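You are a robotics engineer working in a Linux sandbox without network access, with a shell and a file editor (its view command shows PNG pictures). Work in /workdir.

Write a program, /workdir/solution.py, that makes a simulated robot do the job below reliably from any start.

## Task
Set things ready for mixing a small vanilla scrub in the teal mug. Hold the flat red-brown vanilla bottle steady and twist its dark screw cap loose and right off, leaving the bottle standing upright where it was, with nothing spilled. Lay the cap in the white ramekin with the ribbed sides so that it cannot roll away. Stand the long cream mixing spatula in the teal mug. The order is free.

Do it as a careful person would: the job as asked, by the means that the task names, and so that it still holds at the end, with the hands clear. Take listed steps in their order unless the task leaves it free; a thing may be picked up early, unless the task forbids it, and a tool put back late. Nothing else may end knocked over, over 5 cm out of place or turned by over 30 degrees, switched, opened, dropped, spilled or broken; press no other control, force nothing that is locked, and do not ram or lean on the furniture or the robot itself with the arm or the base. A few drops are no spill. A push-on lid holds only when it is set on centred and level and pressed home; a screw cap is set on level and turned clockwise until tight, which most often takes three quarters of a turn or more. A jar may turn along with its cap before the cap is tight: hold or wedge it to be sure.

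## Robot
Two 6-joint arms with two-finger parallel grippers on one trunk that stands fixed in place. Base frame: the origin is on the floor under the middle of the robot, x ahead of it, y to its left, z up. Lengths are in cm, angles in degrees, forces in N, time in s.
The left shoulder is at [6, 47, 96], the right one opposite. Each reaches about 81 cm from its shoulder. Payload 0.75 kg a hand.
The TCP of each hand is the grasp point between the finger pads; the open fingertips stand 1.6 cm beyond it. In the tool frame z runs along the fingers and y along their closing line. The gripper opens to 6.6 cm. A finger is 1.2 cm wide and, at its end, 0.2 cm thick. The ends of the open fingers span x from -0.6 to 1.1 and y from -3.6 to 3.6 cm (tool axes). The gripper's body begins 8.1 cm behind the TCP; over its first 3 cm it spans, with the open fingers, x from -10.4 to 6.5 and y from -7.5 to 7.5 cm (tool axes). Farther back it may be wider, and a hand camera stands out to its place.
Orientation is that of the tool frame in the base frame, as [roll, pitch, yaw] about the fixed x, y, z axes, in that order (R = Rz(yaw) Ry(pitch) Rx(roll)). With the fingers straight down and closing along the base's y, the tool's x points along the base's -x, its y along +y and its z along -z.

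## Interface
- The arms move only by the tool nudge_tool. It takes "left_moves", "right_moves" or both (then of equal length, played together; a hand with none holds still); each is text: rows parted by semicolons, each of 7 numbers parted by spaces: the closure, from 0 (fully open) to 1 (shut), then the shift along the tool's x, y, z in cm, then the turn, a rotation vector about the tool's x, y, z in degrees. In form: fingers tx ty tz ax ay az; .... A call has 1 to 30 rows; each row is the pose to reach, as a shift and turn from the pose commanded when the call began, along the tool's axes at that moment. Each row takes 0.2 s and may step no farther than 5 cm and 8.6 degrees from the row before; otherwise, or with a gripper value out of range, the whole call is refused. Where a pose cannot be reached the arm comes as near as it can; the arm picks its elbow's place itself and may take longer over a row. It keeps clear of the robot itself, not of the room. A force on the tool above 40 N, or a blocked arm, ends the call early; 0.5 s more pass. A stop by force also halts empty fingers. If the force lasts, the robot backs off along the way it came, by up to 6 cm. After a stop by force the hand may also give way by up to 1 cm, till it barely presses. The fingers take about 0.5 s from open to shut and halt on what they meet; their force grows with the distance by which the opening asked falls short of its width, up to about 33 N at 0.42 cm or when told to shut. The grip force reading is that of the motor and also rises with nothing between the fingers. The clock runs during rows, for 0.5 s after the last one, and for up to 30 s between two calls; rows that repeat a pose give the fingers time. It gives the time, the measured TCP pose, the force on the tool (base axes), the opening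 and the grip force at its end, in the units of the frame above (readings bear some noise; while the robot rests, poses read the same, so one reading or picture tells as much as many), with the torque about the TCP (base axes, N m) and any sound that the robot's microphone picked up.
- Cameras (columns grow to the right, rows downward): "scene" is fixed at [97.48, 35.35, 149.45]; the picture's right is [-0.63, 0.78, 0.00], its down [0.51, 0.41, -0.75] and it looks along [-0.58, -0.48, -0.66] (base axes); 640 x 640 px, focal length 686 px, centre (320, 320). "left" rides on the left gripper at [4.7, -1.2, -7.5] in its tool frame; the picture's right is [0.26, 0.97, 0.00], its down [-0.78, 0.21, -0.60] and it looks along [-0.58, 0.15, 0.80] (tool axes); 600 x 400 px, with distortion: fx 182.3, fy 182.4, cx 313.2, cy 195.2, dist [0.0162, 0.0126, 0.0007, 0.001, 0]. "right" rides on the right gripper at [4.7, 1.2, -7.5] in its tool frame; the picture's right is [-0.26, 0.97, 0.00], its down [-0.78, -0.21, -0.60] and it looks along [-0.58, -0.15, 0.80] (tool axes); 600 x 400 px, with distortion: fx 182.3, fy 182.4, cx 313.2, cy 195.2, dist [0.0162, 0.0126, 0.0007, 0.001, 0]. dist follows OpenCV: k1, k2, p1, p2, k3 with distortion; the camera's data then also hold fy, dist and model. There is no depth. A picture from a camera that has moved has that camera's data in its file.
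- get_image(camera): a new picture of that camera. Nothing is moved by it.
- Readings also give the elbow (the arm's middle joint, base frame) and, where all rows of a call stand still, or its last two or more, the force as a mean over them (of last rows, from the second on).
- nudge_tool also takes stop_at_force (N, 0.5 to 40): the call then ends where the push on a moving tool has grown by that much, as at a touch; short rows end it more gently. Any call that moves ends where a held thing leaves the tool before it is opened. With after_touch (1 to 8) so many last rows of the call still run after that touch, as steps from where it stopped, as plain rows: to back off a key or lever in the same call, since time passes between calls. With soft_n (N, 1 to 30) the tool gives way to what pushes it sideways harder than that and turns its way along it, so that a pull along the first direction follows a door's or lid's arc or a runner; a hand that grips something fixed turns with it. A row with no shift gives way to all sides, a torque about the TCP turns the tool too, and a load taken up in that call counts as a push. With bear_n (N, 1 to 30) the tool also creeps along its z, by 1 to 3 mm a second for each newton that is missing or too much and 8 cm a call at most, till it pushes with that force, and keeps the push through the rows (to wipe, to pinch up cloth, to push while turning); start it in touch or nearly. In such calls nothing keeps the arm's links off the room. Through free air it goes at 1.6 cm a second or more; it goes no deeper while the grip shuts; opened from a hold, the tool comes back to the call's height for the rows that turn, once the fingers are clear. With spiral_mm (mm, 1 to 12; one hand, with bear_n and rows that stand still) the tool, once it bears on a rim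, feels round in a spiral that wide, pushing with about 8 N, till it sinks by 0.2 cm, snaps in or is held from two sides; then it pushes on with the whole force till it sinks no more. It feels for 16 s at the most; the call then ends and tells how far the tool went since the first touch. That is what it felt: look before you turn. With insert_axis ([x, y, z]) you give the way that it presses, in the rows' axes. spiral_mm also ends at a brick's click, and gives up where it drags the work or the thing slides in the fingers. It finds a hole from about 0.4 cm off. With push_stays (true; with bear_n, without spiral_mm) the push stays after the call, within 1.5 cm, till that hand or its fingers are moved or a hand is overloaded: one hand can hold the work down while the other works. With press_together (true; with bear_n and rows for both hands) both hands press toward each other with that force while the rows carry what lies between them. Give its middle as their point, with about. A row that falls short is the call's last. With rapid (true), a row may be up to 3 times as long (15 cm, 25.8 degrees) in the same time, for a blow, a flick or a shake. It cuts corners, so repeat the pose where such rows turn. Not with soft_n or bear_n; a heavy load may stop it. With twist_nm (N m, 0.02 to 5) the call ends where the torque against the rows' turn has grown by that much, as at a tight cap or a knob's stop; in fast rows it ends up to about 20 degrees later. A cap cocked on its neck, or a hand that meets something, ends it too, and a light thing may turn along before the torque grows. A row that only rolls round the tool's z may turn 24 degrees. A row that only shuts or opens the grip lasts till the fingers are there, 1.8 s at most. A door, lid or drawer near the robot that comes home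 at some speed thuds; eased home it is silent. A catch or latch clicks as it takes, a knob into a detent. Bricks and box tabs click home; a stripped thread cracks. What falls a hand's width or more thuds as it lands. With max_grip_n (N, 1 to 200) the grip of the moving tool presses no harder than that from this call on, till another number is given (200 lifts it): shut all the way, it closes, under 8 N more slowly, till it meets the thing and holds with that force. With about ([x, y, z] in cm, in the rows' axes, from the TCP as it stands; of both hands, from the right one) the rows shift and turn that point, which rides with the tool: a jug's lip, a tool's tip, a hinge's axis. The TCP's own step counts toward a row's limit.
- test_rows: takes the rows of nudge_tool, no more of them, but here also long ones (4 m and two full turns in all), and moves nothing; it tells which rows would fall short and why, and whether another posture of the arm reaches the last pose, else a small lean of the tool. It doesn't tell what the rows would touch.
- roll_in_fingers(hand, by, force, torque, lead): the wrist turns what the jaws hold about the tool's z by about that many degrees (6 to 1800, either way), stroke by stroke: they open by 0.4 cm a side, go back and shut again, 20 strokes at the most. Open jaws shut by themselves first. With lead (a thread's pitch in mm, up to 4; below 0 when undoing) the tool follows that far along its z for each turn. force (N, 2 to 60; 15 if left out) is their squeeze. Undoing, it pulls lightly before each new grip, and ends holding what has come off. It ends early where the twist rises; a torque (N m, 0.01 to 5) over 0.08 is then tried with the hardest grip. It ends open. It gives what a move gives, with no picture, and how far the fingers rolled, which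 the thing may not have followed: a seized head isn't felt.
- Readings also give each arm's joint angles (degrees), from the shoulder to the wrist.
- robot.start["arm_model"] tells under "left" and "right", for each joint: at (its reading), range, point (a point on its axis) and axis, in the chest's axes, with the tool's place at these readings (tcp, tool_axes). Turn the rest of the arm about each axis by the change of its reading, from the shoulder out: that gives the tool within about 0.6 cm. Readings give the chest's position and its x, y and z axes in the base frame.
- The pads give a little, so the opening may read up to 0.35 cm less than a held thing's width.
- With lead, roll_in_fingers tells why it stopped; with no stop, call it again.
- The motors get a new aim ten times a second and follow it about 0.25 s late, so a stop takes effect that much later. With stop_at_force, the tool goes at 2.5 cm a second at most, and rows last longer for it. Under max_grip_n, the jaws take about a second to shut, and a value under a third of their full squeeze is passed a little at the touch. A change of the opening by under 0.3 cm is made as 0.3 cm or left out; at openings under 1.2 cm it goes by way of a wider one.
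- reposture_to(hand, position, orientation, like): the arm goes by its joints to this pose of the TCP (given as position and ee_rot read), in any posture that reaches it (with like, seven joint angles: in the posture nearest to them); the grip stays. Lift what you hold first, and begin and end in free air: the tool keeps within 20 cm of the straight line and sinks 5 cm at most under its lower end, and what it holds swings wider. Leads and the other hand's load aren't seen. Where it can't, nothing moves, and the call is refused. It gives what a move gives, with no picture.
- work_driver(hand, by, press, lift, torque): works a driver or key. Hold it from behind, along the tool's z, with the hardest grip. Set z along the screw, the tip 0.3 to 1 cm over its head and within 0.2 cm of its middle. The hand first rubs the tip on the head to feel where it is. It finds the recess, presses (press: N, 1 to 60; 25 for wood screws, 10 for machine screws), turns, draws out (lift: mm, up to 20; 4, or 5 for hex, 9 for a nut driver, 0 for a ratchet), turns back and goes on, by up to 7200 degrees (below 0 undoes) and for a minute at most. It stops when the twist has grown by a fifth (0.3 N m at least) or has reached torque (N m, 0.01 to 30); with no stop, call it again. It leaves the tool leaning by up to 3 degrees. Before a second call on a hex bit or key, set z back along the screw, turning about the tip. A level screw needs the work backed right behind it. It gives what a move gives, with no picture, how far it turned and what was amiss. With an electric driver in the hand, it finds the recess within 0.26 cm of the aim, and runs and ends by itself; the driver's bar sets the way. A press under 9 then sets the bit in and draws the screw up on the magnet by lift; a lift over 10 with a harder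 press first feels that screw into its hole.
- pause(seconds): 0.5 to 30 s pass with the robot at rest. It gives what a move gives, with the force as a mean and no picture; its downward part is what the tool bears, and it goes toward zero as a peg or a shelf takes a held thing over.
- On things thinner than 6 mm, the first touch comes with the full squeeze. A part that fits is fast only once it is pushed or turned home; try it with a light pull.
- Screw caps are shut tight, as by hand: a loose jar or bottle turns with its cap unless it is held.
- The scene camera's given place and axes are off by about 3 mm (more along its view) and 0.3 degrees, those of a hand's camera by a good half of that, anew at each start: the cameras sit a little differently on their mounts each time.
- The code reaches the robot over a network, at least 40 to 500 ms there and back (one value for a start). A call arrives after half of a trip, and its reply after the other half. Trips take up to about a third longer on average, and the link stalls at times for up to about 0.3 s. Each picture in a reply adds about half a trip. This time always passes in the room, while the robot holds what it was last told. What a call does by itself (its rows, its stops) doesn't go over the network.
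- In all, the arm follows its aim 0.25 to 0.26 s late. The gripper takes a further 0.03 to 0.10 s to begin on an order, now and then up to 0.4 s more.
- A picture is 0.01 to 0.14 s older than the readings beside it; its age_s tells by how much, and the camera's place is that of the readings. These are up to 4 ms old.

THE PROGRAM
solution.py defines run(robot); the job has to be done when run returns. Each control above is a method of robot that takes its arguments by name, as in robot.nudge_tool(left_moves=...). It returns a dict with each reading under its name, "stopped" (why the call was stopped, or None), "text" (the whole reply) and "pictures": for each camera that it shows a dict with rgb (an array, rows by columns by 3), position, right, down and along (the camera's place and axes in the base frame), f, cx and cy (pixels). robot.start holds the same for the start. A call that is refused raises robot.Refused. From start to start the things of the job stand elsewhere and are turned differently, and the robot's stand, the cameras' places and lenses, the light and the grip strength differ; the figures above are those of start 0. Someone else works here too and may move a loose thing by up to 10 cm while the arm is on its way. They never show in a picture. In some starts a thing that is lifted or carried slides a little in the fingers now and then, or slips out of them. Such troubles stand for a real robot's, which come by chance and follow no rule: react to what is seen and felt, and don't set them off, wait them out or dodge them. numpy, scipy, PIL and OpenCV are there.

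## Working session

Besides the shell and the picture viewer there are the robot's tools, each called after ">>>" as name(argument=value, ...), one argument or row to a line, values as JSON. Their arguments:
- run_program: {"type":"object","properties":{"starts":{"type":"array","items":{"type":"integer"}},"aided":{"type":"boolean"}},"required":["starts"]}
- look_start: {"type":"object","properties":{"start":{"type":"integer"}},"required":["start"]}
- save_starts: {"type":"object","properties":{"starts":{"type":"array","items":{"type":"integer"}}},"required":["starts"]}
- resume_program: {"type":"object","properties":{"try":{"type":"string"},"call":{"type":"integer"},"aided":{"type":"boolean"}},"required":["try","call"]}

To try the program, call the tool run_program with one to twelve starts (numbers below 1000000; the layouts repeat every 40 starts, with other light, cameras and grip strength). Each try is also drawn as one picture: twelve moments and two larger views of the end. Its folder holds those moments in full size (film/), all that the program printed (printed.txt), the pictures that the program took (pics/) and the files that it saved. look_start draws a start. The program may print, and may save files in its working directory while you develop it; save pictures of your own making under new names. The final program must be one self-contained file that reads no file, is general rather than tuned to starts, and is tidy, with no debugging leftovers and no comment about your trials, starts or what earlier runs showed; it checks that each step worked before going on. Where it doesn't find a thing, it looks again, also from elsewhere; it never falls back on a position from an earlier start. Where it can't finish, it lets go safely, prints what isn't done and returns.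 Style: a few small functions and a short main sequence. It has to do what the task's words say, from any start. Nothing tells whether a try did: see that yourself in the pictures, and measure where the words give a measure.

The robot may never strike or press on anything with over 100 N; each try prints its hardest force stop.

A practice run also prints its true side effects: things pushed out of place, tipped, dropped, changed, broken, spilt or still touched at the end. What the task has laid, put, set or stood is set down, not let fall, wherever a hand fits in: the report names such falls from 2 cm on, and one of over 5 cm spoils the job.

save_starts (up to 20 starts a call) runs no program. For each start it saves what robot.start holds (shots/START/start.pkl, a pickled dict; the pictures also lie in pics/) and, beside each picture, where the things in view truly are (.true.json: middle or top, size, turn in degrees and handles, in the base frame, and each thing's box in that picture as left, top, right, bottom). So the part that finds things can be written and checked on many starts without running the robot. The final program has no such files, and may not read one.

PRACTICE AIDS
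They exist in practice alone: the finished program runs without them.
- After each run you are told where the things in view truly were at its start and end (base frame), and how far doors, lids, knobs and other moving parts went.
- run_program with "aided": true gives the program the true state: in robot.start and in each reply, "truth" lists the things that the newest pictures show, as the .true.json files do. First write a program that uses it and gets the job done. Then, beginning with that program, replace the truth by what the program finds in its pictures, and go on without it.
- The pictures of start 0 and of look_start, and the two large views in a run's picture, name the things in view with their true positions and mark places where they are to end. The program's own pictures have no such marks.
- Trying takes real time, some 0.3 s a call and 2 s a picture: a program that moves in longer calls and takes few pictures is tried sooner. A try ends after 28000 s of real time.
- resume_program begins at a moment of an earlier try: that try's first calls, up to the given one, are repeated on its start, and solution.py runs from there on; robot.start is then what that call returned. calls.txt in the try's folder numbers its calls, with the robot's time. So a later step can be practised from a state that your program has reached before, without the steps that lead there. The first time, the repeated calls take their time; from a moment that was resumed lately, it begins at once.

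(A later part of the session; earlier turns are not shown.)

```bash
cd /workdir && sed -n 480,900p solution.py
```

```text
        if len(found) < tries and alike < (3 if shape in YAWS else 1):
            align(view, [thing], [STANDING])
            found.append(thing)
    return found


def support(views, thing):
    """How well all views together back a thing, each with a little play: about 1 if it is there and in sight."""
    twins = [replace(thing) for _ in views]
    for view, twin in zip(views, twins):
        align(view, [twin], [STANDING / 4], reaches=(6, 4, 3, 2))
    seen, backed = np.array([backing(view, twin) for view, twin in zip(views, twins)]).T
    shifts = np.array([np.linalg.norm(twin.pose.p - thing.pose.p) for twin in twins])
    return seen @ (backed - shifts / 10) / max(seen.sum(), .6)


def locate(views, shape, others):
    """The thing of a shape that the views back best, clear of some others, and how well they back it."""
    views = [view.without(others) for view in views]
    found = [thing for view in views for thing in search(view, shape)
             if not others or gaps(others, bulk_balls(shape, thing.pose)[:, :3], True).min() > 0]
    return max([(thing, support(views, thing)) for thing in found], key=lambda pair: pair[1], default=(None, 0))


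# ---------------------------------------------------------------- the arms

WIDEST = 6.6
MOST_PUSH = 2.5
FIRST_DOUBT = np.array([1, 1, 1, 2.5, 2.5, 2.5, .5, .5, .3, .5, .5, .5])
FRESH_DOUBT = np.array([.03, .03, .03, .1, .1, .1, .12, .12, .12, .35, .35, .35])


def lags(q):
    """How far weight and friction keep each joint off its command while its angle rises, and while it falls."""
    burden = math.sin(math.radians(q[1] + ELBOW_BEND))
    return np.array([[-.1, .5, 0, -.1, -.15, -.2], [.1, 1.55 + 1.5 * burden, .55, .1, .2, .2]])


class Arm:
    """One arm: its readings, its last command and how far it truly is from its readings.

    That error is six joint offsets and a shift and turn of the tool.
    """

    def __init__(self, robot, side):
        self.robot, self.side = robot, side
        self.error, self.doubt = np.zeros(12), np.diag(FIRST_DOUBT ** 2)
        self.closure, self.load, self.grasp, self.partner = 0.0, None, None, None
        self.read(robot.start)
        self.command = self.q - lags(self.q).mean(0)
        self.mount = forward(side, self.q)[0].inverse() @ View(side, robot.start["pictures"][side]).camera

    def read(self, reply):
        self.q = np.delete(reply[self.side + "_joint angles"], 2)
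        self.opening = reply[self.side + "_grip_width"]
        if self.load:
            self.load.pose = self.tool() @ self.grasp.pose.inverse()

    def heed(self, command, reply):
        """Take in the reply to a move. If that ended early, the robot's command is where the arm got to."""
        self.read(reply)
        self.partner.read(reply)
        fault = reply["stopped"] or ("out of reach" in reply["text"] and "a pose was out of reach")
        self.command = self.q - lags(self.q).mean(0) if fault else command
        if fault:
            raise Stopped(f"the {self.side} arm was stopped: {fault}")

    def steadies(self):
        """Tell if the hand is shut on something that stands on the table."""
        return self.closure == 1 and not self.load

    def tool(self, q=None):
        """The tool's true pose, as far as it is known."""
        pose = forward(self.side, (self.q if q is None else q) + self.error[:6])[0]
        return pose.moved(self.error[6:9], self.error[9:])

    def balls(self, path=None, opening=None):
        """The arm as balls, in its posture or in each of a path's."""
        path = np.atleast_2d(self.q if path is None else path)
        return np.concatenate([arm_balls(self.side, self.tool(q), forward(self.side, q)[1], opening or self.opening)
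                               for q in path])

    def postures(self, pose, like=None):
        """Readings at which the tool is truly at a pose, the nearest first."""
        found = [q - self.error[:6] for q in postures(self.side, pose.moved(-self.error[6:9], -self.error[9:]))]
        like = self.q if like is None else like
        return sorted(filter(in_range, found), key=lambda q: abs(q - like).sum())

    def trace(self, poses, q):
        """Postures that pass smoothly through poses, starting next to q; None if there are none."""
        path = []
        for pose in poses:
            near = self.postures(pose, q)
            if not near or abs(near[0] - q).max() > 35:
                return None
            q = near[0]
            path.append(q)
        return path

    def calibrate(self, view, things, slacks):
        """Learn the arm's error from where its camera sees things."""
        tool = self.tool()
        rates = [tool.offset_to(self.tool(self.q + step)) * 100 for step in np.eye(6) * .01]
        root = np.linalg.cholesky(self.doubt + np.diag(FRESH_DOUBT ** 2))
        sway = np.c_[np.transpose(rates), np.eye(6)] @ root
        change, doubt = align(view, things, slacks, tool, sway, register(view, things, tool, sway))
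        self.error, self.doubt = self.error + root @ change, root @ doubt @ root.T

    def send(self, commands):
        origin = forward(self.side, self.command)[0].inverse()
        steps = [origin @ forward(self.side, q)[0] for q in commands]
        rows = [(self.closure, *step.p, *turn_of(step.R)) for step in steps]
        text = ";".join(" ".join(f"{value:.3f}" for value in row) for row in rows)
        return self.robot.nudge_tool(**{self.side + "_moves": text})

    def follow(self, path, push=MOST_PUSH):
        """Pass through postures, about one a row, with commands that lead by the joints' lag and keep some push."""
        lag = np.clip(self.q - self.command, *(lags(self.q) + [[-push], [push]]))
        commands = [self.command]
        for last, q in zip([self.q] + path, path):
            rising, falling = lags(q)
            lag = np.clip(lag - 8 * (q - last), np.minimum(lag, rising), np.maximum(lag, falling))
            span = forward(self.side, commands[-1])[0].span_to(forward(self.side, q - lag)[0])
            commands.extend(np.linspace(commands[-1], q - lag, int(span / 3.2) + 2)[1:])
        for first in range(1, len(commands), 29):
            rows = commands[first:first + 29]
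            self.heed(rows[-1], self.send(rows + rows[-1:]))

    def relax(self):
        self.follow([self.q], push=0)

    def line_to(self, goal, pace):
        """Postures on a straight line of the tool, about pace cm apart; None if they are out of reach."""
        count = int(self.tool().span_to(goal) / pace) + 1
        return self.trace(self.tool().toward(goal, np.arange(1, count + 1) / count), self.q)

    def glide(self, goal, pace=1.5):
        path = self.line_to(goal, pace)
        if path is None:
            raise Trouble(f"the {self.side} arm cannot reach where it should go")
        self.follow(path)

    def settle(self, goal, pace=1.5, within=.15):
        """Glide to a pose in free air and take up what the joints fall short."""
        for slack in within + np.array([0, 0, 0, 0, .2, .4, .6]):
            offset = self.tool().offset_to(goal)
            if np.linalg.norm(offset[:3]) < slack and np.linalg.norm(offset[3:]) < 6 * slack:
                return
            self.glide(goal, pace)
        raise Trouble(f"something is in the way of the {self.side} hand")

    def reposture(self, command):
        """Have the robot go to a command by its joints; tells if it did."""
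        pose = forward(self.side, command)[0]
        try:
            self.heed(command, self.robot.reposture_to(
                hand=self.side, position=pose.p.tolist(), like=np.insert(command, 2, 0).tolist(),
                orientation=Rotation.from_matrix(pose.R).as_euler("xyz", degrees=True).tolist()))
        except self.robot.Refused:
            return False
        return True

    def swing(self, way):
        """Pass through postures on straight lines of the joints, then pin the robot's command to the last one.

        Where the wrist is nearly straight, tool poses do not tell its joints where to go.
        """
        lines = [np.linspace(a, b, int(abs(b - a).max() / 6) + 2)[1:] for a, b in zip([self.q] + way, way)]
        for straight, group in itertools.groupby(np.concatenate(lines), lambda q: abs(q[4]) < 11):
            path = list(group)
            if not (straight and self.reposture(path[-1] - lags(path[-1]).mean(0))):
                self.follow(path)
        self.reposture(self.command)

    def grip(self, opening):
        """Open or shut the fingers; a stop by force halts them, so they get a second go."""
        self.closure = float(np.clip(1 - opening / WIDEST, 0, 1))
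        try:
            self.heed(self.command, self.send([self.command]))
        except Stopped:
            self.heed(self.command, self.send([self.command]))


# ---------------------------------------------------------------- the table and what else stands on it

GRID = np.moveaxis(np.mgrid[20:80:1., -55:50:1., TABLE:TABLE + 1][..., 0], 0, -1)


def gaps(things, points, filled=False, leeway=0):
    """Distance from each of some points to the nearest bulk of some things, plus each thing's leeway."""
    long, wide, radius, height, hollow = np.array([SHAPES[thing.shape].bulk for thing in things]).T[..., None]
    places, axes = np.array([thing.pose.p for thing in things]), np.array([thing.pose.R for thing in things])
    x, y, z = np.moveaxis((np.reshape(points, (-1, 3)) - places[:, None]) @ axes, -1, 0)
    across = np.hypot(np.maximum(abs(x) - long, 0), np.maximum(abs(y) - wide, 0)) - radius
    across = across if filled else np.where(hollow, abs(across + .2) - .2, across)
    above = abs(z - height / 2) - height / 2
    distance = np.hypot(np.maximum(across, 0), np.maximum(above, 0)) + np.minimum(np.maximum(across, above), 0)
    return (distance + np.reshape(leeway, (-1, 1))).min(0).reshape(np.shape(points)[:-1])


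def bulk_balls(shape, pose):
    """A thing's bulk as balls."""
    long, _, radius, height, _ = SHAPES[shape].bulk
    rise = max(height / 2 - radius, 0)
    xs, zs = (np.linspace(-half, half, int(half + 1.5)) for half in (long, rise))
    centres = pose.place([(x, 0, z + height / 2) for x in xs for z in zs])
    return np.c_[centres, np.full(len(centres), radius)]


def table_votes(views, things):
    """For each cell of the grid, how many cameras see it on the smooth, pale surface round the things."""
    near = GRID[gaps(things, GRID) < 6]
    bare = {}
    for view in views:
        colour = cv2.GaussianBlur(view.rgb, (0, 0), 1.2) / view.white
        light = colour.mean(2).clip(.05)
        plain = (light > .45) & (np.ptp(colour, axis=2) < .12 * light) & (np.hypot(*np.gradient(np.log(light))) < .015)
        patches, _ = ndimage.label(ndimage.binary_opening(plain & (view.hidden == 0), iterations=3))
        sizes = np.bincount(view.pick(patches, view.project(near)))[1:]
        table = np.isin(patches, 1 + np.flatnonzero(sizes > .08 * len(near)))
        bare[view.name] = bare.get(view.name, False) | (view.pick(table, view.project(GRID)) > 0)
    return sum(bare.values())


def depth_inside(cells):
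    """For each cell of the grid, how far it lies inside the convex hull of some cells."""
    hull = np.zeros(cells.shape, np.uint8)
    cv2.fillConvexPoly(hull, cv2.convexHull(np.argwhere(cells)[:, ::-1]), 1)
    return ndimage.distance_transform_edt(hull)


def likeness(views, shape, cells):
    """For some cells of the grid, how well all views back a round shape that stands there."""
    backed, seen = np.zeros((2, *cells.shape))
    for view, (i, j) in itertools.product(views, np.unique(np.argwhere(cells) // 5 * 5, axis=0)):
        block = np.s_[i:i + 5, j:j + 5]
        thing = Thing(shape, on_table(*GRID[i + 2, j + 2, :2]))
        if view.pick(view.rgb[..., 0], view.project(thing.pose.p + 3 * UP), -1) >= 0:
            points, normals = outline(view, thing, 40)
            pixels = view.project(points + GRID[block][..., None, :])
            backed[block] += edge_score(view, thing, pixels, normals, 3)
            seen[block] += (view.pick(view.hidden, pixels, 1) == 0).mean(-1)
    return cells * backed / (seen + .5)


def find_clutter(views, things, cells):
    """The small bottles and jars that stand about."""
    found = []
    for shape, least in (("vial", .45), ("jar", .72)):
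        scores = likeness([view.without(things + found) for view in views], shape, cells)
        for i, j in sorted(np.argwhere(scores > least), key=lambda cell: -scores[tuple(cell)]):
            if gaps(things + found, GRID[i, j], True) > SHAPES[shape].bulk[2]:
                block = np.s_[max(i - 1, 0):i + 2, max(j - 1, 0):j + 2]
                found.append(Thing(shape, on_table(*np.average(GRID[block], (0, 1), np.exp(12 * scores[block]))[:2])))
    return found


def handle_of(mug, views):
    """The mug's handle: on the side where the views show teal beside the mug."""
    bow = np.array([(5.5, 0, 2.6), (6.9, 0, 4), (7.2, 0, 5.5), (6.9, 0, 7), (5.5, 0, 8)])
    yaws = np.arange(0, 360, 5)
    bows, scores = mug.pose.p + np.array([bow @ rz(yaw).T for yaw in yaws]), 0
    for view in views:
        teal = (view.cues["teal"].clip(0, 1.5) - .6) * (view.without([mug]).hidden == 0)
        scores = scores + view.pick(teal, view.project(bows)).sum(1)
    turn = rz(yaws[scores.argmax()])
    return Thing("handle", Pose(mug.pose.p + 5.7 * turn[:, 0], turn))


# ---------------------------------------------------------------- things in the fingers and in their vessels

def cream_cover(view, parts, poses):
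    """For each pose of some parts: how many pixels of their shadow are cream, less those that clearly are not."""
    cream = cv2.dilate((view.cues["cream"] / 2 - .6).clip(0, 1), np.ones((4, 4)))
    smooth = cv2.GaussianBlur(view.rgb, (0, 0), 1)
    unclear = ((smooth / view.white).max(2) < .3) | (smooth.min(2) > 245)
    worth = (cream - (1 - cream) * np.where(unclear, .1, .7)).astype(np.float32)
    return np.array([worth[view.shadow(*map(pose.place, parts)) > 0].sum() for pose in poses])


def hanging(views, spatula, tool):
    """The new pose of the held spatula, if it has clearly swung about the fingertips or slid through them."""
    pinch = spatula.pose.inverse().place(tool.back(-1.4).p)[0] * np.eye(3)[0]
    changes = np.array([(0, 0), *itertools.product(range(-90, 91, 6), (-3, -1.5, 0, 1.5, 3, 4.5))])
    poses = [spatula.pose @ Pose(pinch + ry(swing) @ ([slide, 0, 0] - pinch), ry(swing)) for swing, slide in changes]
    tips = np.array([pose.place([8.7, 0, 0]) for pose in poses])
    covers = [cream_cover(view, SPATULA, poses) for view in views]
    scores = sum(cover / (max(cover.max(), 0) + 1000) for cover in covers) - abs(changes) @ [.001, .03]
    best = np.where(tool.inverse().place(tips)[:, 2] > -8, scores, -9).argmax()
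    return poses[best] if scores[best] > scores[0] + .3 and np.linalg.norm(tips[best] - tips[0]) > 2 else None


def foot_height(view, bottle):
    """How far above its supposed place the dark bottle's foot is, seen from low down against the pale table."""
    points, heights = outline(view, bottle)[0], np.arange(-.8, 3, .05)
    line = bottle.pose.place(points[points[:, 2] < .1].mean(0) + heights[:, None] * UP)
    pale = -view.pick(view.cues["dark"], view.project(line))
    return heights[np.argmax(pale < (pale[0] + pale.min()) / 2)]


def spatula_in(view, mug):
    """Tell if a view shows the spatula's handle standing out of the mug."""
    view, scores = view.without([mug]), [0]
    for heading, lean in itertools.product(range(0, 360, 8), (15, 22, 30, 38)):
        axes = rz(heading) @ ry(90 + lean)
        rim = mug.pose.p + rz(heading) @ [3.4, 0, 9.6]
        end = Thing("end", Pose(rim - (8.5 / axes[2, 0] + 8.7) * axes[:, 0], axes))
        points, normals = outline(view, end, 30)
        pixels = view.project(end.pose.place(points))
        if len(pixels) and np.ptp(pixels, axis=0).max() > 25:
            scores.append(edge_score(view, end, pixels, normals, 3))
    return max(scores) > .58


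def cap_in(view, ramekin):
    """Tell if a view shows a patch of the cap's size in the ramekin that is redder than the rest."""
    inside = view.shadow(ramekin.pose.place(drum(3.7, 4.4))) > view.hidden
    size = int(view.focal[0] / np.linalg.norm(ramekin.pose.p - view.camera.p)) + 1
    if inside.sum() < 8 * size ** 2:
        return False
    red, green, _ = np.moveaxis(np.log(cv2.GaussianBlur(view.rgb, (0, 0), 1.5) / view.white + .01), 2, 0)
    redder = (red - green - np.median((red - green)[inside])) * inside
    patches = cv2.erode(redder, cv2.getStructuringElement(cv2.MORPH_ELLIPSE, (size, size)))
    return patches.max() > .04


# ---------------------------------------------------------------- what is known of the work place

TABLE_TOP = Thing("table", on_table(0, 0, 0, -40))
STAND = Thing("stand", on_table(-12, 0))
AHEAD = np.array([48, 0, TABLE])
REST = np.array([32.0, -8, 98, 0, 90, 0])
VESSELS = {"spatula": "mug", "cap": "ramekin"}
SETTLED = np.array([.1, .1, 0, 0, 0, 1])
LIKELY, PLAIN = .67, .8


class Bench:
    """The two arms, the things of the job and all that is in their way."""

    def __init__(self, robot):
        self.robot = robot
        self.arms = {side: Arm(robot, side) for side in SIDE}
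        self.arms["left"].partner, self.arms["right"].partner = self.arms["right"], self.arms["left"]
        self.shapes = {"mug": "mug", "bottle": "capped bottle", "ramekin": "ramekin", "spatula": "spatula"}
        self.things, self.clutter, self.stowed, self.tried = {}, [], set(), set()
        self.handle = self.depth = self.home = self.last_grasp = None
        self.facing, self.unscrewed = np.zeros(3), 0
        self.daring, self.setbacks, self.surveyed = 0, collections.Counter(), False

    def no_way(self, purpose):
        """The trouble of a plan that fails; later plans may pass a little closer by things."""
        self.daring += .15
        return Trouble(f"no way to {purpose}")

    def cap_is_off(self):
        self.shapes.update(bottle="bottle", cap="cap")
        self.things["bottle"].shape = "bottle"

    def forget(self, *things):
        if "bottle" in self.things:
            self.facing = self.things["bottle"].pose.R[:, 0]
        self.things = {name: thing for name, thing in self.things.items() if thing not in things}

    def free_arms(self):
        return [arm for arm in self.arms.values() if arm.closure < 1]

    def carrying(self, thing):
        return next((arm for arm in self.arms.values() if arm.load is thing), None)

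    def standing(self):
        """The things of the job that are on the table."""
        return [thing for thing in self.things.values() if not self.carrying(thing)]

    def obstacles(self):
        things = [*self.standing(), *self.clutter, self.handle, STAND, TABLE_TOP]
        if "spatula" in self.stowed and "mug" in self.things:
            things.append(Thing("any lean", self.things["mug"].pose.moved(11.5 * UP)))
        return [thing for thing in things if thing]

    def round_about(self, thing):
        return [other for other in self.obstacles() if other not in (thing, TABLE_TOP)]

    def picture(self, camera):
        view = View(camera, self.robot.get_image(camera=camera)["pictures"][camera])
        for arm in self.arms.values():
            if arm.side == camera:
                view.camera = arm.tool() @ forward(arm.side, arm.q)[0].inverse() @ view.camera
                view.hide_fingers(arm.tool(), arm.opening)
            else:
                view.hide_balls(arm.balls())
        return view

    def uncovered(self, view, thing):
        """A view with all that may stand in front of a thing, or be taken for it, hidden."""
        others = [*self.things.values(), *self.clutter]
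        far = np.linalg.norm(thing.pose.p - view.camera.p)
        return view.without([other for other in others if other is not thing and (
            thing.shape == "spatula" or np.linalg.norm(other.pose.p - view.camera.p) < far)])

    def look(self, arm, target=None):
        """Find the hand among the things by its camera; a target has to be seen where it is thought to be."""
        view, things = self.picture(arm.side), self.standing()
        before = arm.error, arm.doubt, [thing.pose for thing in things]
        slacks = [SETTLED * (3 if thing is target else 1) for thing in things]
        arm.calibrate(view, things, slacks)
        view.camera = arm.tool() @ arm.mount
        if target and missing(self.uncovered(view, target), target):
            arm.error, arm.doubt, poses = before
            for thing, pose in zip(things, poses):
                thing.pose = pose
            raise Trouble(f"the {target.shape} is no longer where it was")
        return view

    def check(self):
        """Make sure by the scene camera that no standing thing has been moved; gives those that it sees."""
        view, confirmed = self.picture("scene"), []
        for thing in self.standing():
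            clear, twin = self.uncovered(view, thing), replace(thing)
            align(clear, [twin], [STANDING])
            seen, backed = backing(clear, twin)
```

```bash
cd /workdir && sed -n 900,1340p solution.py
```

```text
            seen, backed = backing(clear, twin)
            if seen > .4:
                if backed < .5 or np.linalg.norm(twin.pose.p - thing.pose.p) > 1.2:
                    raise Trouble(f"the {thing.shape} is no longer where it was")
                confirmed.append(thing)
        return confirmed

    def unknown(self):
        return [name for name in self.shapes if name not in self.things and name not in self.stowed]

    def in_vessel(self, views, name):
        """Tell if a thing that has been carried toward its vessel is seen in it."""
        vessel, shown = self.things.get(VESSELS.get(name)), spatula_in if name == "spatula" else cap_in
        return name in self.tried and vessel and any(shown(self.uncovered(view, vessel), vessel) for view in views)

    def find(self, views):
        """Look for the things whose place is not known, on the table and in their vessels.

        In one view, a thing beside its vessel may seem to be in it. The bottle looks the same from both sides.
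        """
        for name in self.unknown():
            others = list(self.things.values()) + ([self.handle, *self.clutter] if name == "cap" else [])
            thing, backed = locate(views, self.shapes[name], others)
            if len(views) > 1 and backed < PLAIN and self.in_vessel(views, name):
                self.stowed.add(name)
            elif backed > (LIKELY if len(views) > 1 else PLAIN):
                if name == "bottle" and self.facing @ thing.pose.R[:, 0] < 0:
                    thing.pose = thing.pose.moved(0, 180 * UP)
                self.things[name] = thing

    def tour(self, point, spread=1):
        """Views of a place from each free hand in turn; the arms move on only as more views are asked for.

        An arm that moves may uncover a missing thing to the scene camera.
        """
        for arm in self.free_arms():
            for shift in np.array([(-4, 0, 0), (4, 9, 0), (4, -9, 0)]):
                self.travel(arm, vantage(arm, point + spread * shift))
                if self.unknown():
                    self.find([self.picture("scene")])
                yield self.look(arm)
            yield self.picture("scene")
            self.rest()

    def survey(self, spread):
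        """Find the things, the clutter and the table's edge with the scene camera and the free hands' cameras."""
        self.rest()
        self.forget(*self.standing())
        views = [self.picture("scene")]
        self.find(views)
        places = [thing.pose.p for thing in self.standing()] + [AHEAD for _ in self.unknown()]
        views += self.tour(np.mean(places, 0), spread)
        doubtful = [t for t in self.standing() if support([self.uncovered(view, t) for view in views], t) < PLAIN]
        self.forget(*doubtful)
        self.find(views)
        if self.unknown():
            raise Trouble(f"cannot find the {' or the '.join(self.unknown())}")
        self.handle, things = handle_of(self.things["mug"], views), self.standing()
        if len(self.free_arms()) == 2:
            votes = table_votes(views, things)
            self.depth = depth_inside(votes >= 2)
            self.clutter = find_clutter(views, things + [self.handle], depth_inside(votes >= 1) > 2)
        self.surveyed = True

    def rooms(self, arm, path, opening=None, load=None, leeway=(), gone=None):
        """The least gap round an arm in each posture of a path.

        A load is (shape, pose in the tool). It and the fingers have a leeway toward some things.
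        A thing that is gone does not count.
        """
        balls = arm.balls(path, opening).reshape(len(path), -1, 4)
        hand, body = balls[:, :FINGER_BALLS], balls[:, FINGER_BALLS:]
        if load:
            hand = np.concatenate([hand, [bulk_balls(load[0], arm.tool(q) @ load[1]) for q in path]], 1)
        things, partner = [thing for thing in self.obstacles() if thing is not gone], arm.partner.balls()
        leeway = [dict(leeway).get(thing, 0) for thing in things]
        return np.min([(gaps(things, body[..., :3]) - body[..., 3]).min(1),
                       (gaps(things, hand[..., :3], leeway=leeway) - hand[..., 3]).min(1),
                       [apart(own, partner) for own in balls]], 0) + self.daring

    def travel(self, arm, goal):
        """Swing an arm to a posture by the clearest of some ways."""
        load = arm.load and (arm.load.shape, arm.grasp.pose.inverse())
        least = min(*self.rooms(arm, [arm.q], load=load), 0) - .3
        rises = [np.array([0, rise, 0, 0, 0, 0]) for rise in (0, 10, 20, 35)]
        starts = [arm.q] + (arm.line_to(arm.tool().back(5), 9) or [])
        best = np.inf, None
        for detour, start, first, second in itertools.product(([], [REST]), starts, rises, rises):
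            way = [start, start - first, *detour, goal - second, goal]
            legs = [(a, b) for a, b in zip([arm.q] + way, way) if abs(b - a).max() > .5]
            path = [q for a, b in legs for q in np.linspace(a, b, int(abs(b - a) @ [.4, .4, .3, .1, .15, .1]) + 2)]
            cost = .1 * len(path) + len(legs)
            if path and cost < best[0]:
                room = self.rooms(arm, path, load=load)
                cost += 10 * np.exp(-room).sum() if room.min() > least else np.inf
            if cost < best[0]:
                best = cost, legs
        if best[1] is None:
            raise Trouble(f"the {arm.side} arm has no clear way")
        arm.swing([q for _, q in best[1]])

    def rest(self):
        for arm in self.arms.values():
            if not arm.steadies() and abs(arm.q - REST).max() > 3:
                self.travel(arm, REST)


def vantage(arm, point):
    """A posture high over the table in which the hand points at a place."""
    away = (point - shoulder(arm.side)) * [1, 1, 0]
    for short in range(4, 60, 2):
        where = point - short * away / np.linalg.norm(away) + 30 * UP
        found = arm.postures(Pose(where, aim(bearing(away), np.degrees(np.arctan2(short, 30)))), REST)
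        if found and found[0][2] > 40:
            return found[0]
    raise Trouble("no posture to look from")


# ---------------------------------------------------------------- choosing grasps and places

APPROACH, STROKE, LEAST_TURN = 7.0, 50.0, 360.0
ON_TABLE = {TABLE_TOP: 9}
AWKWARD = 45


@dataclass(frozen=True, eq=False)
class Grasp:
    """The tool's pose in a thing's frame, the thing's width there, how far the hand opens, and a cost.

    The hand may then go on to a second pose: to turn the cap, or to draw round a thing that it
    meets askew. Such a thing ends in a square grasp as the fingers shut.
    """
    pose: Pose
    width: float
    opening: float
    cost: float
    then: Pose = None
    square: "Grasp" = None


def grasp_at(point, heading, tilt, roll, *rest):
    return Grasp(Pose(np.array(point, float), aim(heading, tilt, roll)), *rest)


def body_grasp(heading, tilt, roll, height, short):
    """The bottle by its flat faces or, less firmly, by its narrow sides."""
    faces = heading % 180 == 0
    point = rz(heading) @ [-short * (1.3 if faces else .5), 0, height]
    return grasp_at(point, heading, tilt, roll, *((2.5, 5.5, 0) if faces else (4.6, WIDEST, 12)))


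def neck_grasp(heading, tilt, roll, *rest):
    return grasp_at((0, 0, 10.3 - tilt / 120), heading, tilt, roll, 2.2, 4.5, *rest)


def flat_grasp(x, heading, tilt, roll, *rest):
    """A low thing, with the fingertips on the table."""
    tips = np.array([(edge, 0, 1.6) for edge in (-.6, .7)]) @ aim(0, tilt, roll).T
    return grasp_at([x, 0, 0] + rz(heading) @ [-tips[:, 0].mean(), 0, -tips[:, 2].min()], heading, tilt, roll, *rest)


def twist_grasp(heading, tilt, roll):
    grasp = neck_grasp(heading, tilt, roll, tilt / 8)
    return replace(grasp, then=grasp.pose.moved(0, STROKE * UP))


def spatula_grasp(x, heading, tilt, roll):
    return flat_grasp(x, heading, tilt, roll, 1.2, 3.6, tilt / 15 + 2 * abs(x + 4))


def skew_grasp(x, heading, tilt, roll, skew, draw):
    """The spatula met askew. It is drawn round its blade by some angle or, with none, turns in the fingers."""
    square, pivot = spatula_grasp(x, heading, tilt, roll), np.array([8 if draw else x, 0, 0])
    turn = rz(np.sign(skew) * draw or skew)
    return Grasp(flat_grasp(x, heading + skew, tilt, roll, 0, 0, 0).pose, 1.2, 3.6 + abs(skew) / 40,
                 square.cost + abs(skew) + draw / 3, Pose(pivot - turn @ pivot, turn) @ square.pose, square)


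def bearings(step, *tilts):
    """Headings, tilts and rolls of a hand that points down or slants, with its closing line level."""
    return [(heading, tilt, roll) for heading in range(0, 360, step) for tilt in tilts for roll in (0, 180)
            if tilt or not roll]


HOLDS = [body_grasp(heading, tilt, 0, height, 1) for heading in range(0, 360, 90)
         for tilt, height in ((52, 3.6), (60, 4), (68, 4.6), (75, 5.5), (80, 6.1))]
TWISTS = [twist_grasp(*way) for way in bearings(20, 0, 20, 35, 48)]
CARRIES = [body_grasp(*way, 5.5, 0) for way in bearings(90, 0, 25, 50)]
NECK_CARRIES = [neck_grasp(*way, 25) for way in bearings(30, 0, 25, 45, 65)]
GRASPS = {
    "cap": [flat_grasp(0, *way, 2.1, 4.5, way[1] / 5) for way in bearings(30, 0, 20, 40)],
    "spatula": [spatula_grasp(x, *way) for x in (2, -1, -2.5, -4, -5.5, -7)
                for way in bearings(180, 0, 20, 30, 40, 55)],
}
SKEWS = [skew_grasp(x, *way, skew, draw) for x in (-1, -4, -5.5) for way in bearings(180, 20, 30, 40, 55)
         for skew in (-50, -35, -18, 18, 35, 50) for draw in (0, 15, 25, 36)]
SPATULA_RIM = np.array([(x, side * (.85 + x / 50), 1) for x in np.linspace(-8.6, 8.6, 18) for side in (-1, 1)])


def strain(path):
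    """The cost of coming near a stretched elbow, a straight wrist or the end of the shoulder's range."""
    elbow, wrist, lean = path[:, 2].min(), abs(path[:, 4]).min(), path[:, 1].max()
    return np.clip([50 - elbow, 40 - elbow, 28 - wrist, lean - 62], 0, None) ** 2 @ [.05, .3, .1, .4]


def crowding(gap):
    return 60 * np.exp(-1.3 * gap) + 150 * max(.6 - gap, 0) if gap > .2 else np.inf


def stretch(bench, arm, poses, starts=None, **situation):
    """The cost of a run of the tool through poses, and its postures; inf if it cannot be done."""
    paths = [arm.trace(poses, q) for q in (arm.postures(poses[0]) if starts is None else starts)]
    paths = [np.array(path) for path in paths if path and in_range(path, 3) and min(abs(q[4]) for q in path) > 12]
    if not paths:
        return np.inf, None
    path = min(paths, key=lambda path: strain(path) + .02 * abs(path[:, [3, 5]]).max(0).sum())
    return strain(path) + crowding(bench.rooms(arm, path, **situation).min()), path


def reach(bench, arm, thing, grasp, pose=None):
    """The cost of coming up to a thing, or of leaving it, and the postures on the way."""
    pose = pose or thing.pose
    at = pose @ grasp.pose
    if np.linalg.norm(at.back(HAND).p - shoulder(arm.side)) > UPPER_ARM + FOREARM:
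        return np.inf, None
    poses = [at.back(share * APPROACH) for share in (1, .5, 0)]
    if grasp.then:
        poses += at.toward(pose @ grasp.then, (.5, 1)) + [(pose @ grasp.then).moved(4 * UP)]
    cost, path = stretch(bench, arm, poses, opening=grasp.opening, leeway=ON_TABLE, gone=thing)
    if grasp.square and cost < np.inf:
        swept = pose.toward(pose @ grasp.then @ grasp.square.pose.inverse(), np.linspace(.2, 1, 5))
        rims = [step.place(SPATULA_RIM) for step in swept]
        cost += crowding(gaps(bench.round_about(thing), rims, filled=True).min() + .5)
    return cost + grasp.cost + 12 * bench.setbacks[grasp], path


def ranked(options):
    return sorted((option for option in options if option[0] < np.inf), key=lambda option: option[0])


def cheapest(options, appraise, usual=0):
    """The least total cost and its plan, of options (cost, ...) that appraise turns into (extra cost, plan).

    Options that could only win with less than the usual extra cost are passed over.
    """
    best = np.inf, None
    for cost, *option in ranked(options):
        if cost + usual >= best[0]:
            break
        extra, plan = appraise(*option)
        if cost + extra < best[0]:
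            best = cost + extra, plan
    return best


def picks(bench, thing, grasps, pose=None, arms=None):
    """All ways to take a thing as (cost, arm, grasp, postures), the best first."""
    ways = [(arm, grasp, *reach(bench, arm, thing, grasp, pose))
            for arm in arms or bench.free_arms() for grasp in grasps]
    return ranked((cost, arm, grasp, path) for arm, grasp, cost, path in ways)


def sites(bench, thing, turns, spacing):
    """Other free places on the table for a thing as (cost of the way there, pose)."""
    cells = GRID[::spacing, ::spacing][bench.depth[::spacing, ::spacing] > 3]
    others, found = bench.round_about(thing), []
    for turn in turns:
        axes = rz(bearing(thing.pose.R[:, 0]) + turn)
        points = cells[:, None] + bulk_balls(thing.shape, Pose(np.zeros(3), axes))[:, :3]
        depth = ndimage.map_coordinates(bench.depth, np.moveaxis(points - GRID[0, 0], -1, 0)[:2], order=1)
        free = cells[(depth.min(1) > 3) & (gaps(others, points, True).min(1) > 3)]
        found += [(np.linalg.norm((cell - thing.pose.p)[:2]) + abs(turn) / 12, Pose(cell, axes)) for cell in free]
    return [site for site in found if site[0] > 2.5]


def low_carry(bench, arm, thing, grasp, q, goal):
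    """The cost of carrying a thing straight to a goal and leaving it, and the least height that does for it.

    The way has to be clear even if the thing sinks a little in the fingers.
    """
    sunken = thing.shape, grasp.pose.inverse() @ Pose(-1.7 * UP, np.eye(3))
    leaving = reach(bench, arm, thing, grasp, goal)[0] - grasp.cost
    offset = thing.pose.offset_to(goal)
    shares = np.linspace(0, 1, int(max(np.linalg.norm(offset[:3]) / 3, np.linalg.norm(offset[3:]) / 15)) + 2)
    for lift in (1.5, 3.5, 8, 13.5) if leaving < np.inf else ():
        poses = [pose.moved(lift * UP) @ grasp.pose for pose in thing.pose.toward(goal, shares)]
        cost = stretch(bench, arm, poses + [goal @ grasp.pose], [q], opening=grasp.width, gone=thing,
                       leeway=ON_TABLE, load=sunken)[0]
        if cost < np.inf:
            return (cost + leaving) / 2 + 5 * (lift - 1.5), lift
    return np.inf, None


def bottle_picks(bench, bottle):
    """The best ways to take the bottle for carrying; a loosened cap is no hold."""
    loosened = bench.unscrewed and bottle.shape == "capped bottle"
    return picks(bench, bottle, CARRIES + ([] if loosened else NECK_CARRIES))


def carrier(bench, thing, options, goal):
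    """Of some ways to take a thing, the best for carrying it to a goal."""
    return cheapest(options, lambda arm, grasp, path: (
        low_carry(bench, arm, thing, grasp, path[-1], goal)[0], (arm, grasp)))


def twister(twists, holder, holder_balls, margin=0):
    """Of some ways to turn the cap, the best for the other hand beside the holding one."""
    def appraise(arm, grasp, path):
        swept = arm.balls(np.r_[path, (path[1:] + path[:-1]) / 2], grasp.opening)
        return crowding(apart(swept, holder_balls) - margin), (arm, grasp, path)
    return cheapest([twist for twist in twists if twist[1] is not holder], appraise)


def plan_uncapping(bench, bottle):
    """Who takes the bottle how, where to, and if that hand can go on to hold it for the twist."""
    holds, carries = picks(bench, bottle, HOLDS), bottle_picks(bench, bottle)[:8]

    @functools.cache
    def twists_at(x, y):
        return picks(bench, bottle, TWISTS, on_table(x, y))

    def appraise(site):
        def team(holder, grasp, path):
            cost = twister(twists_at(*site.p[:2]), holder, holder.balls(path[-1], grasp.width), .3)[0]
            if site is bottle.pose or cost == np.inf:
                return cost, (holder, grasp, site, True)
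            same = [(cost / 2, *way) for cost, *way in holds if way[0] is holder and way[1] is grasp]
            extra, way = carrier(bench, bottle, same, site)
            if extra > 40:
                extra, way = min((extra, way), carrier(bench, bottle, [(40 + c / 2, *w) for c, *w in carries], site),
                                 key=lambda option: option[0])
            return cost + extra, way and (*way, site, way[1] is grasp)
        return cheapest(picks(bench, bottle, HOLDS, site), team)

    elsewhere = [(35 + 3 * cost, site) for cost, site in sites(bench, bottle, range(-60, 91, 30), 3)]
    cost, plan = cheapest([(0, bottle.pose), *elsewhere], appraise, 30)
    if not plan:
        raise bench.no_way("hold the bottle and turn its cap")
    return plan


def in_mug(mug, grasp):
    """Tool poses, with their costs, in which the spatula's blade is on the mug's floor."""
    for heading, lean in itertools.product(range(0, 360, 20), (-24, -10, 10, 24)):
        axes = rz(heading) @ ry(90 - lean)
        tip = mug.pose.p + rz(heading) @ [lean / 17, 0, 1.1]
        yield 6 - abs(lean) / 4, Pose(tip - axes @ [8.7, 0, .2], axes) @ grasp


def in_ramekin(ramekin, grasp):
    """Tool poses, with their costs, in which the cap is just over the ramekin's floor; steep, it may topple."""
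    cap = grasp.inverse()
    for way, (beyond, height) in itertools.product(bearings(30, 0, 20, 35, 48), ((0, 2.3), (1.2, 2.3), (1.2, 3.1))):
        axes, middle = aim(*way), ramekin.pose.p + rz(way[0]) @ [beyond, 0, height]
        slant = np.degrees(np.arccos(min(abs((axes @ cap.R)[2, 2]), 1)))
        cost = slant / 5 + np.clip(slant - 36, 0, 12) + 2 * beyond + 10 * (height - 2.3)
        yield cost, Pose(middle - axes @ cap.place([0, 0, .75]), axes)


def stowing(bench, arm, thing, grasp):
    """The cost of lowering a held thing into its vessel and leaving it; the tool's goal and the posture over it."""
    vessel, goals = bench.things[VESSELS[thing.shape]], in_mug if thing.shape == "spatula" else in_ramekin
    rise = SHAPES[vessel.shape].bulk[3] + 1

    def appraise(at):
        poses = [at.moved(share * rise * UP) for share in (1, .5, 0)]
        poses += [at.back(APPROACH / 2), at.back(APPROACH)] if thing.shape == "spatula" else []
        cost, path = stretch(bench, arm, poses, opening=2.8, leeway={**ON_TABLE, vessel: .6}, gone=thing)
        return cost, cost < np.inf and (at, path[0])
    return cheapest(goals(vessel, grasp), appraise)


def relay(bench, thing, options):
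    """Of some ways to hold a thing, one for laying it where a hand can take it on to its vessel, and that place.

    The thing may be rolled a little to one side as it is let go.
    """
    onward = []
    for arm in bench.arms.values():
        costs = {grasp: stowing(bench, arm, thing, grasp.pose)[0] for grasp in GRASPS[thing.shape] if grasp.cost < 9}
        after_regrasp = min(costs.values()) + 2 * AWKWARD
        onward += [(min(costs.get(grasp, np.inf), after_regrasp), arm, grasp) for grasp in GRASPS[thing.shape]]

    def appraise(site):
        second = cheapest(onward, lambda arm, grasp: (reach(bench, arm, thing, grasp, site)[0], None))[0]
        ways = [(cost + abs(roll) / 2, arm, grasp, site @ Pose(abs(roll) / 80 * UP, spin([roll, 0., 0.])))
                for cost, arm, grasp, _ in options for roll in (0, -22, 22) if second < np.inf]
        first, plan = cheapest(ways, lambda arm, grasp, pose: (
            reach(bench, arm, thing, grasp.square or grasp, pose)[0], (arm, grasp, pose)))
        return first + second, plan
    return cheapest([(2 * cost, site) for cost, site in sites(bench, thing, range(-180, 180, 30), 4)], appraise)


def stowing_picks(bench, thing):
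    """The ways to take the cap or the spatula; askew only where no square way is easy."""
    found = picks(bench, thing, GRASPS[thing.shape])
    if thing.shape == "spatula" and not (found and found[0][0] < 25):
        return ranked(found + picks(bench, thing, SKEWS))
    return found


def plan_stowing(bench, thing):
    """The cost of bringing a thing to its vessel, straight or by a relay, and who takes it how."""
    here = stowing_picks(bench, thing)
    cost, plan = cheapest(here, lambda arm, grasp, _: (
        stowing(bench, arm, thing, (grasp.square or grasp).pose)[0], (arm, grasp, None)))
    if here and cost > here[0][0] + AWKWARD:
        extra, other = relay(bench, thing, here[:10])
        cost, plan = (extra, other) if extra < cost else (cost, plan)
    return cost, plan and plan[:2]


def plan_making_way(bench, thing, to_beat):
    """Who takes the bottle how and where to, if a thing is then brought to its vessel for less than some cost."""
    bottle, trial = bench.things["bottle"], copy.copy(bench)
    carries = bottle_picks(bench, bottle)[:8]

    def cost_with(**stand_in):
        trial.things = {name: other for name, other in bench.things.items() if other is not bottle} | stand_in
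        return plan_stowing(trial, thing)[0]

    def appraise(site):
        cost, way = carrier(bench, bottle, carries, site)
        return (cost + cost_with(bottle=Thing(bottle.shape, site)), (*way, site)) if way else (np.inf, None)

    least = cost_with() + 20
    places = [(AWKWARD + 3 * cost, site) for cost, site in sites(bench, bottle, [0], 4)]
    cost, plan = cheapest([place for place in places if place[0] + least < to_beat], appraise, least)
    return plan if cost < to_beat else None


# ---------------------------------------------------------------- handling things

BACKWARD = ((APPROACH, .3), (0, APPROACH), (4, 4), (4, .3), (0, 3))
UPWARD = ((3.5, 6), (0, APPROACH), (4, 4), (APPROACH, .3), (0, 3))


def come_up(bench, arm, grasp, path):
    bench.last_grasp = grasp
    arm.grip(grasp.opening)
    bench.travel(arm, path[0])
```

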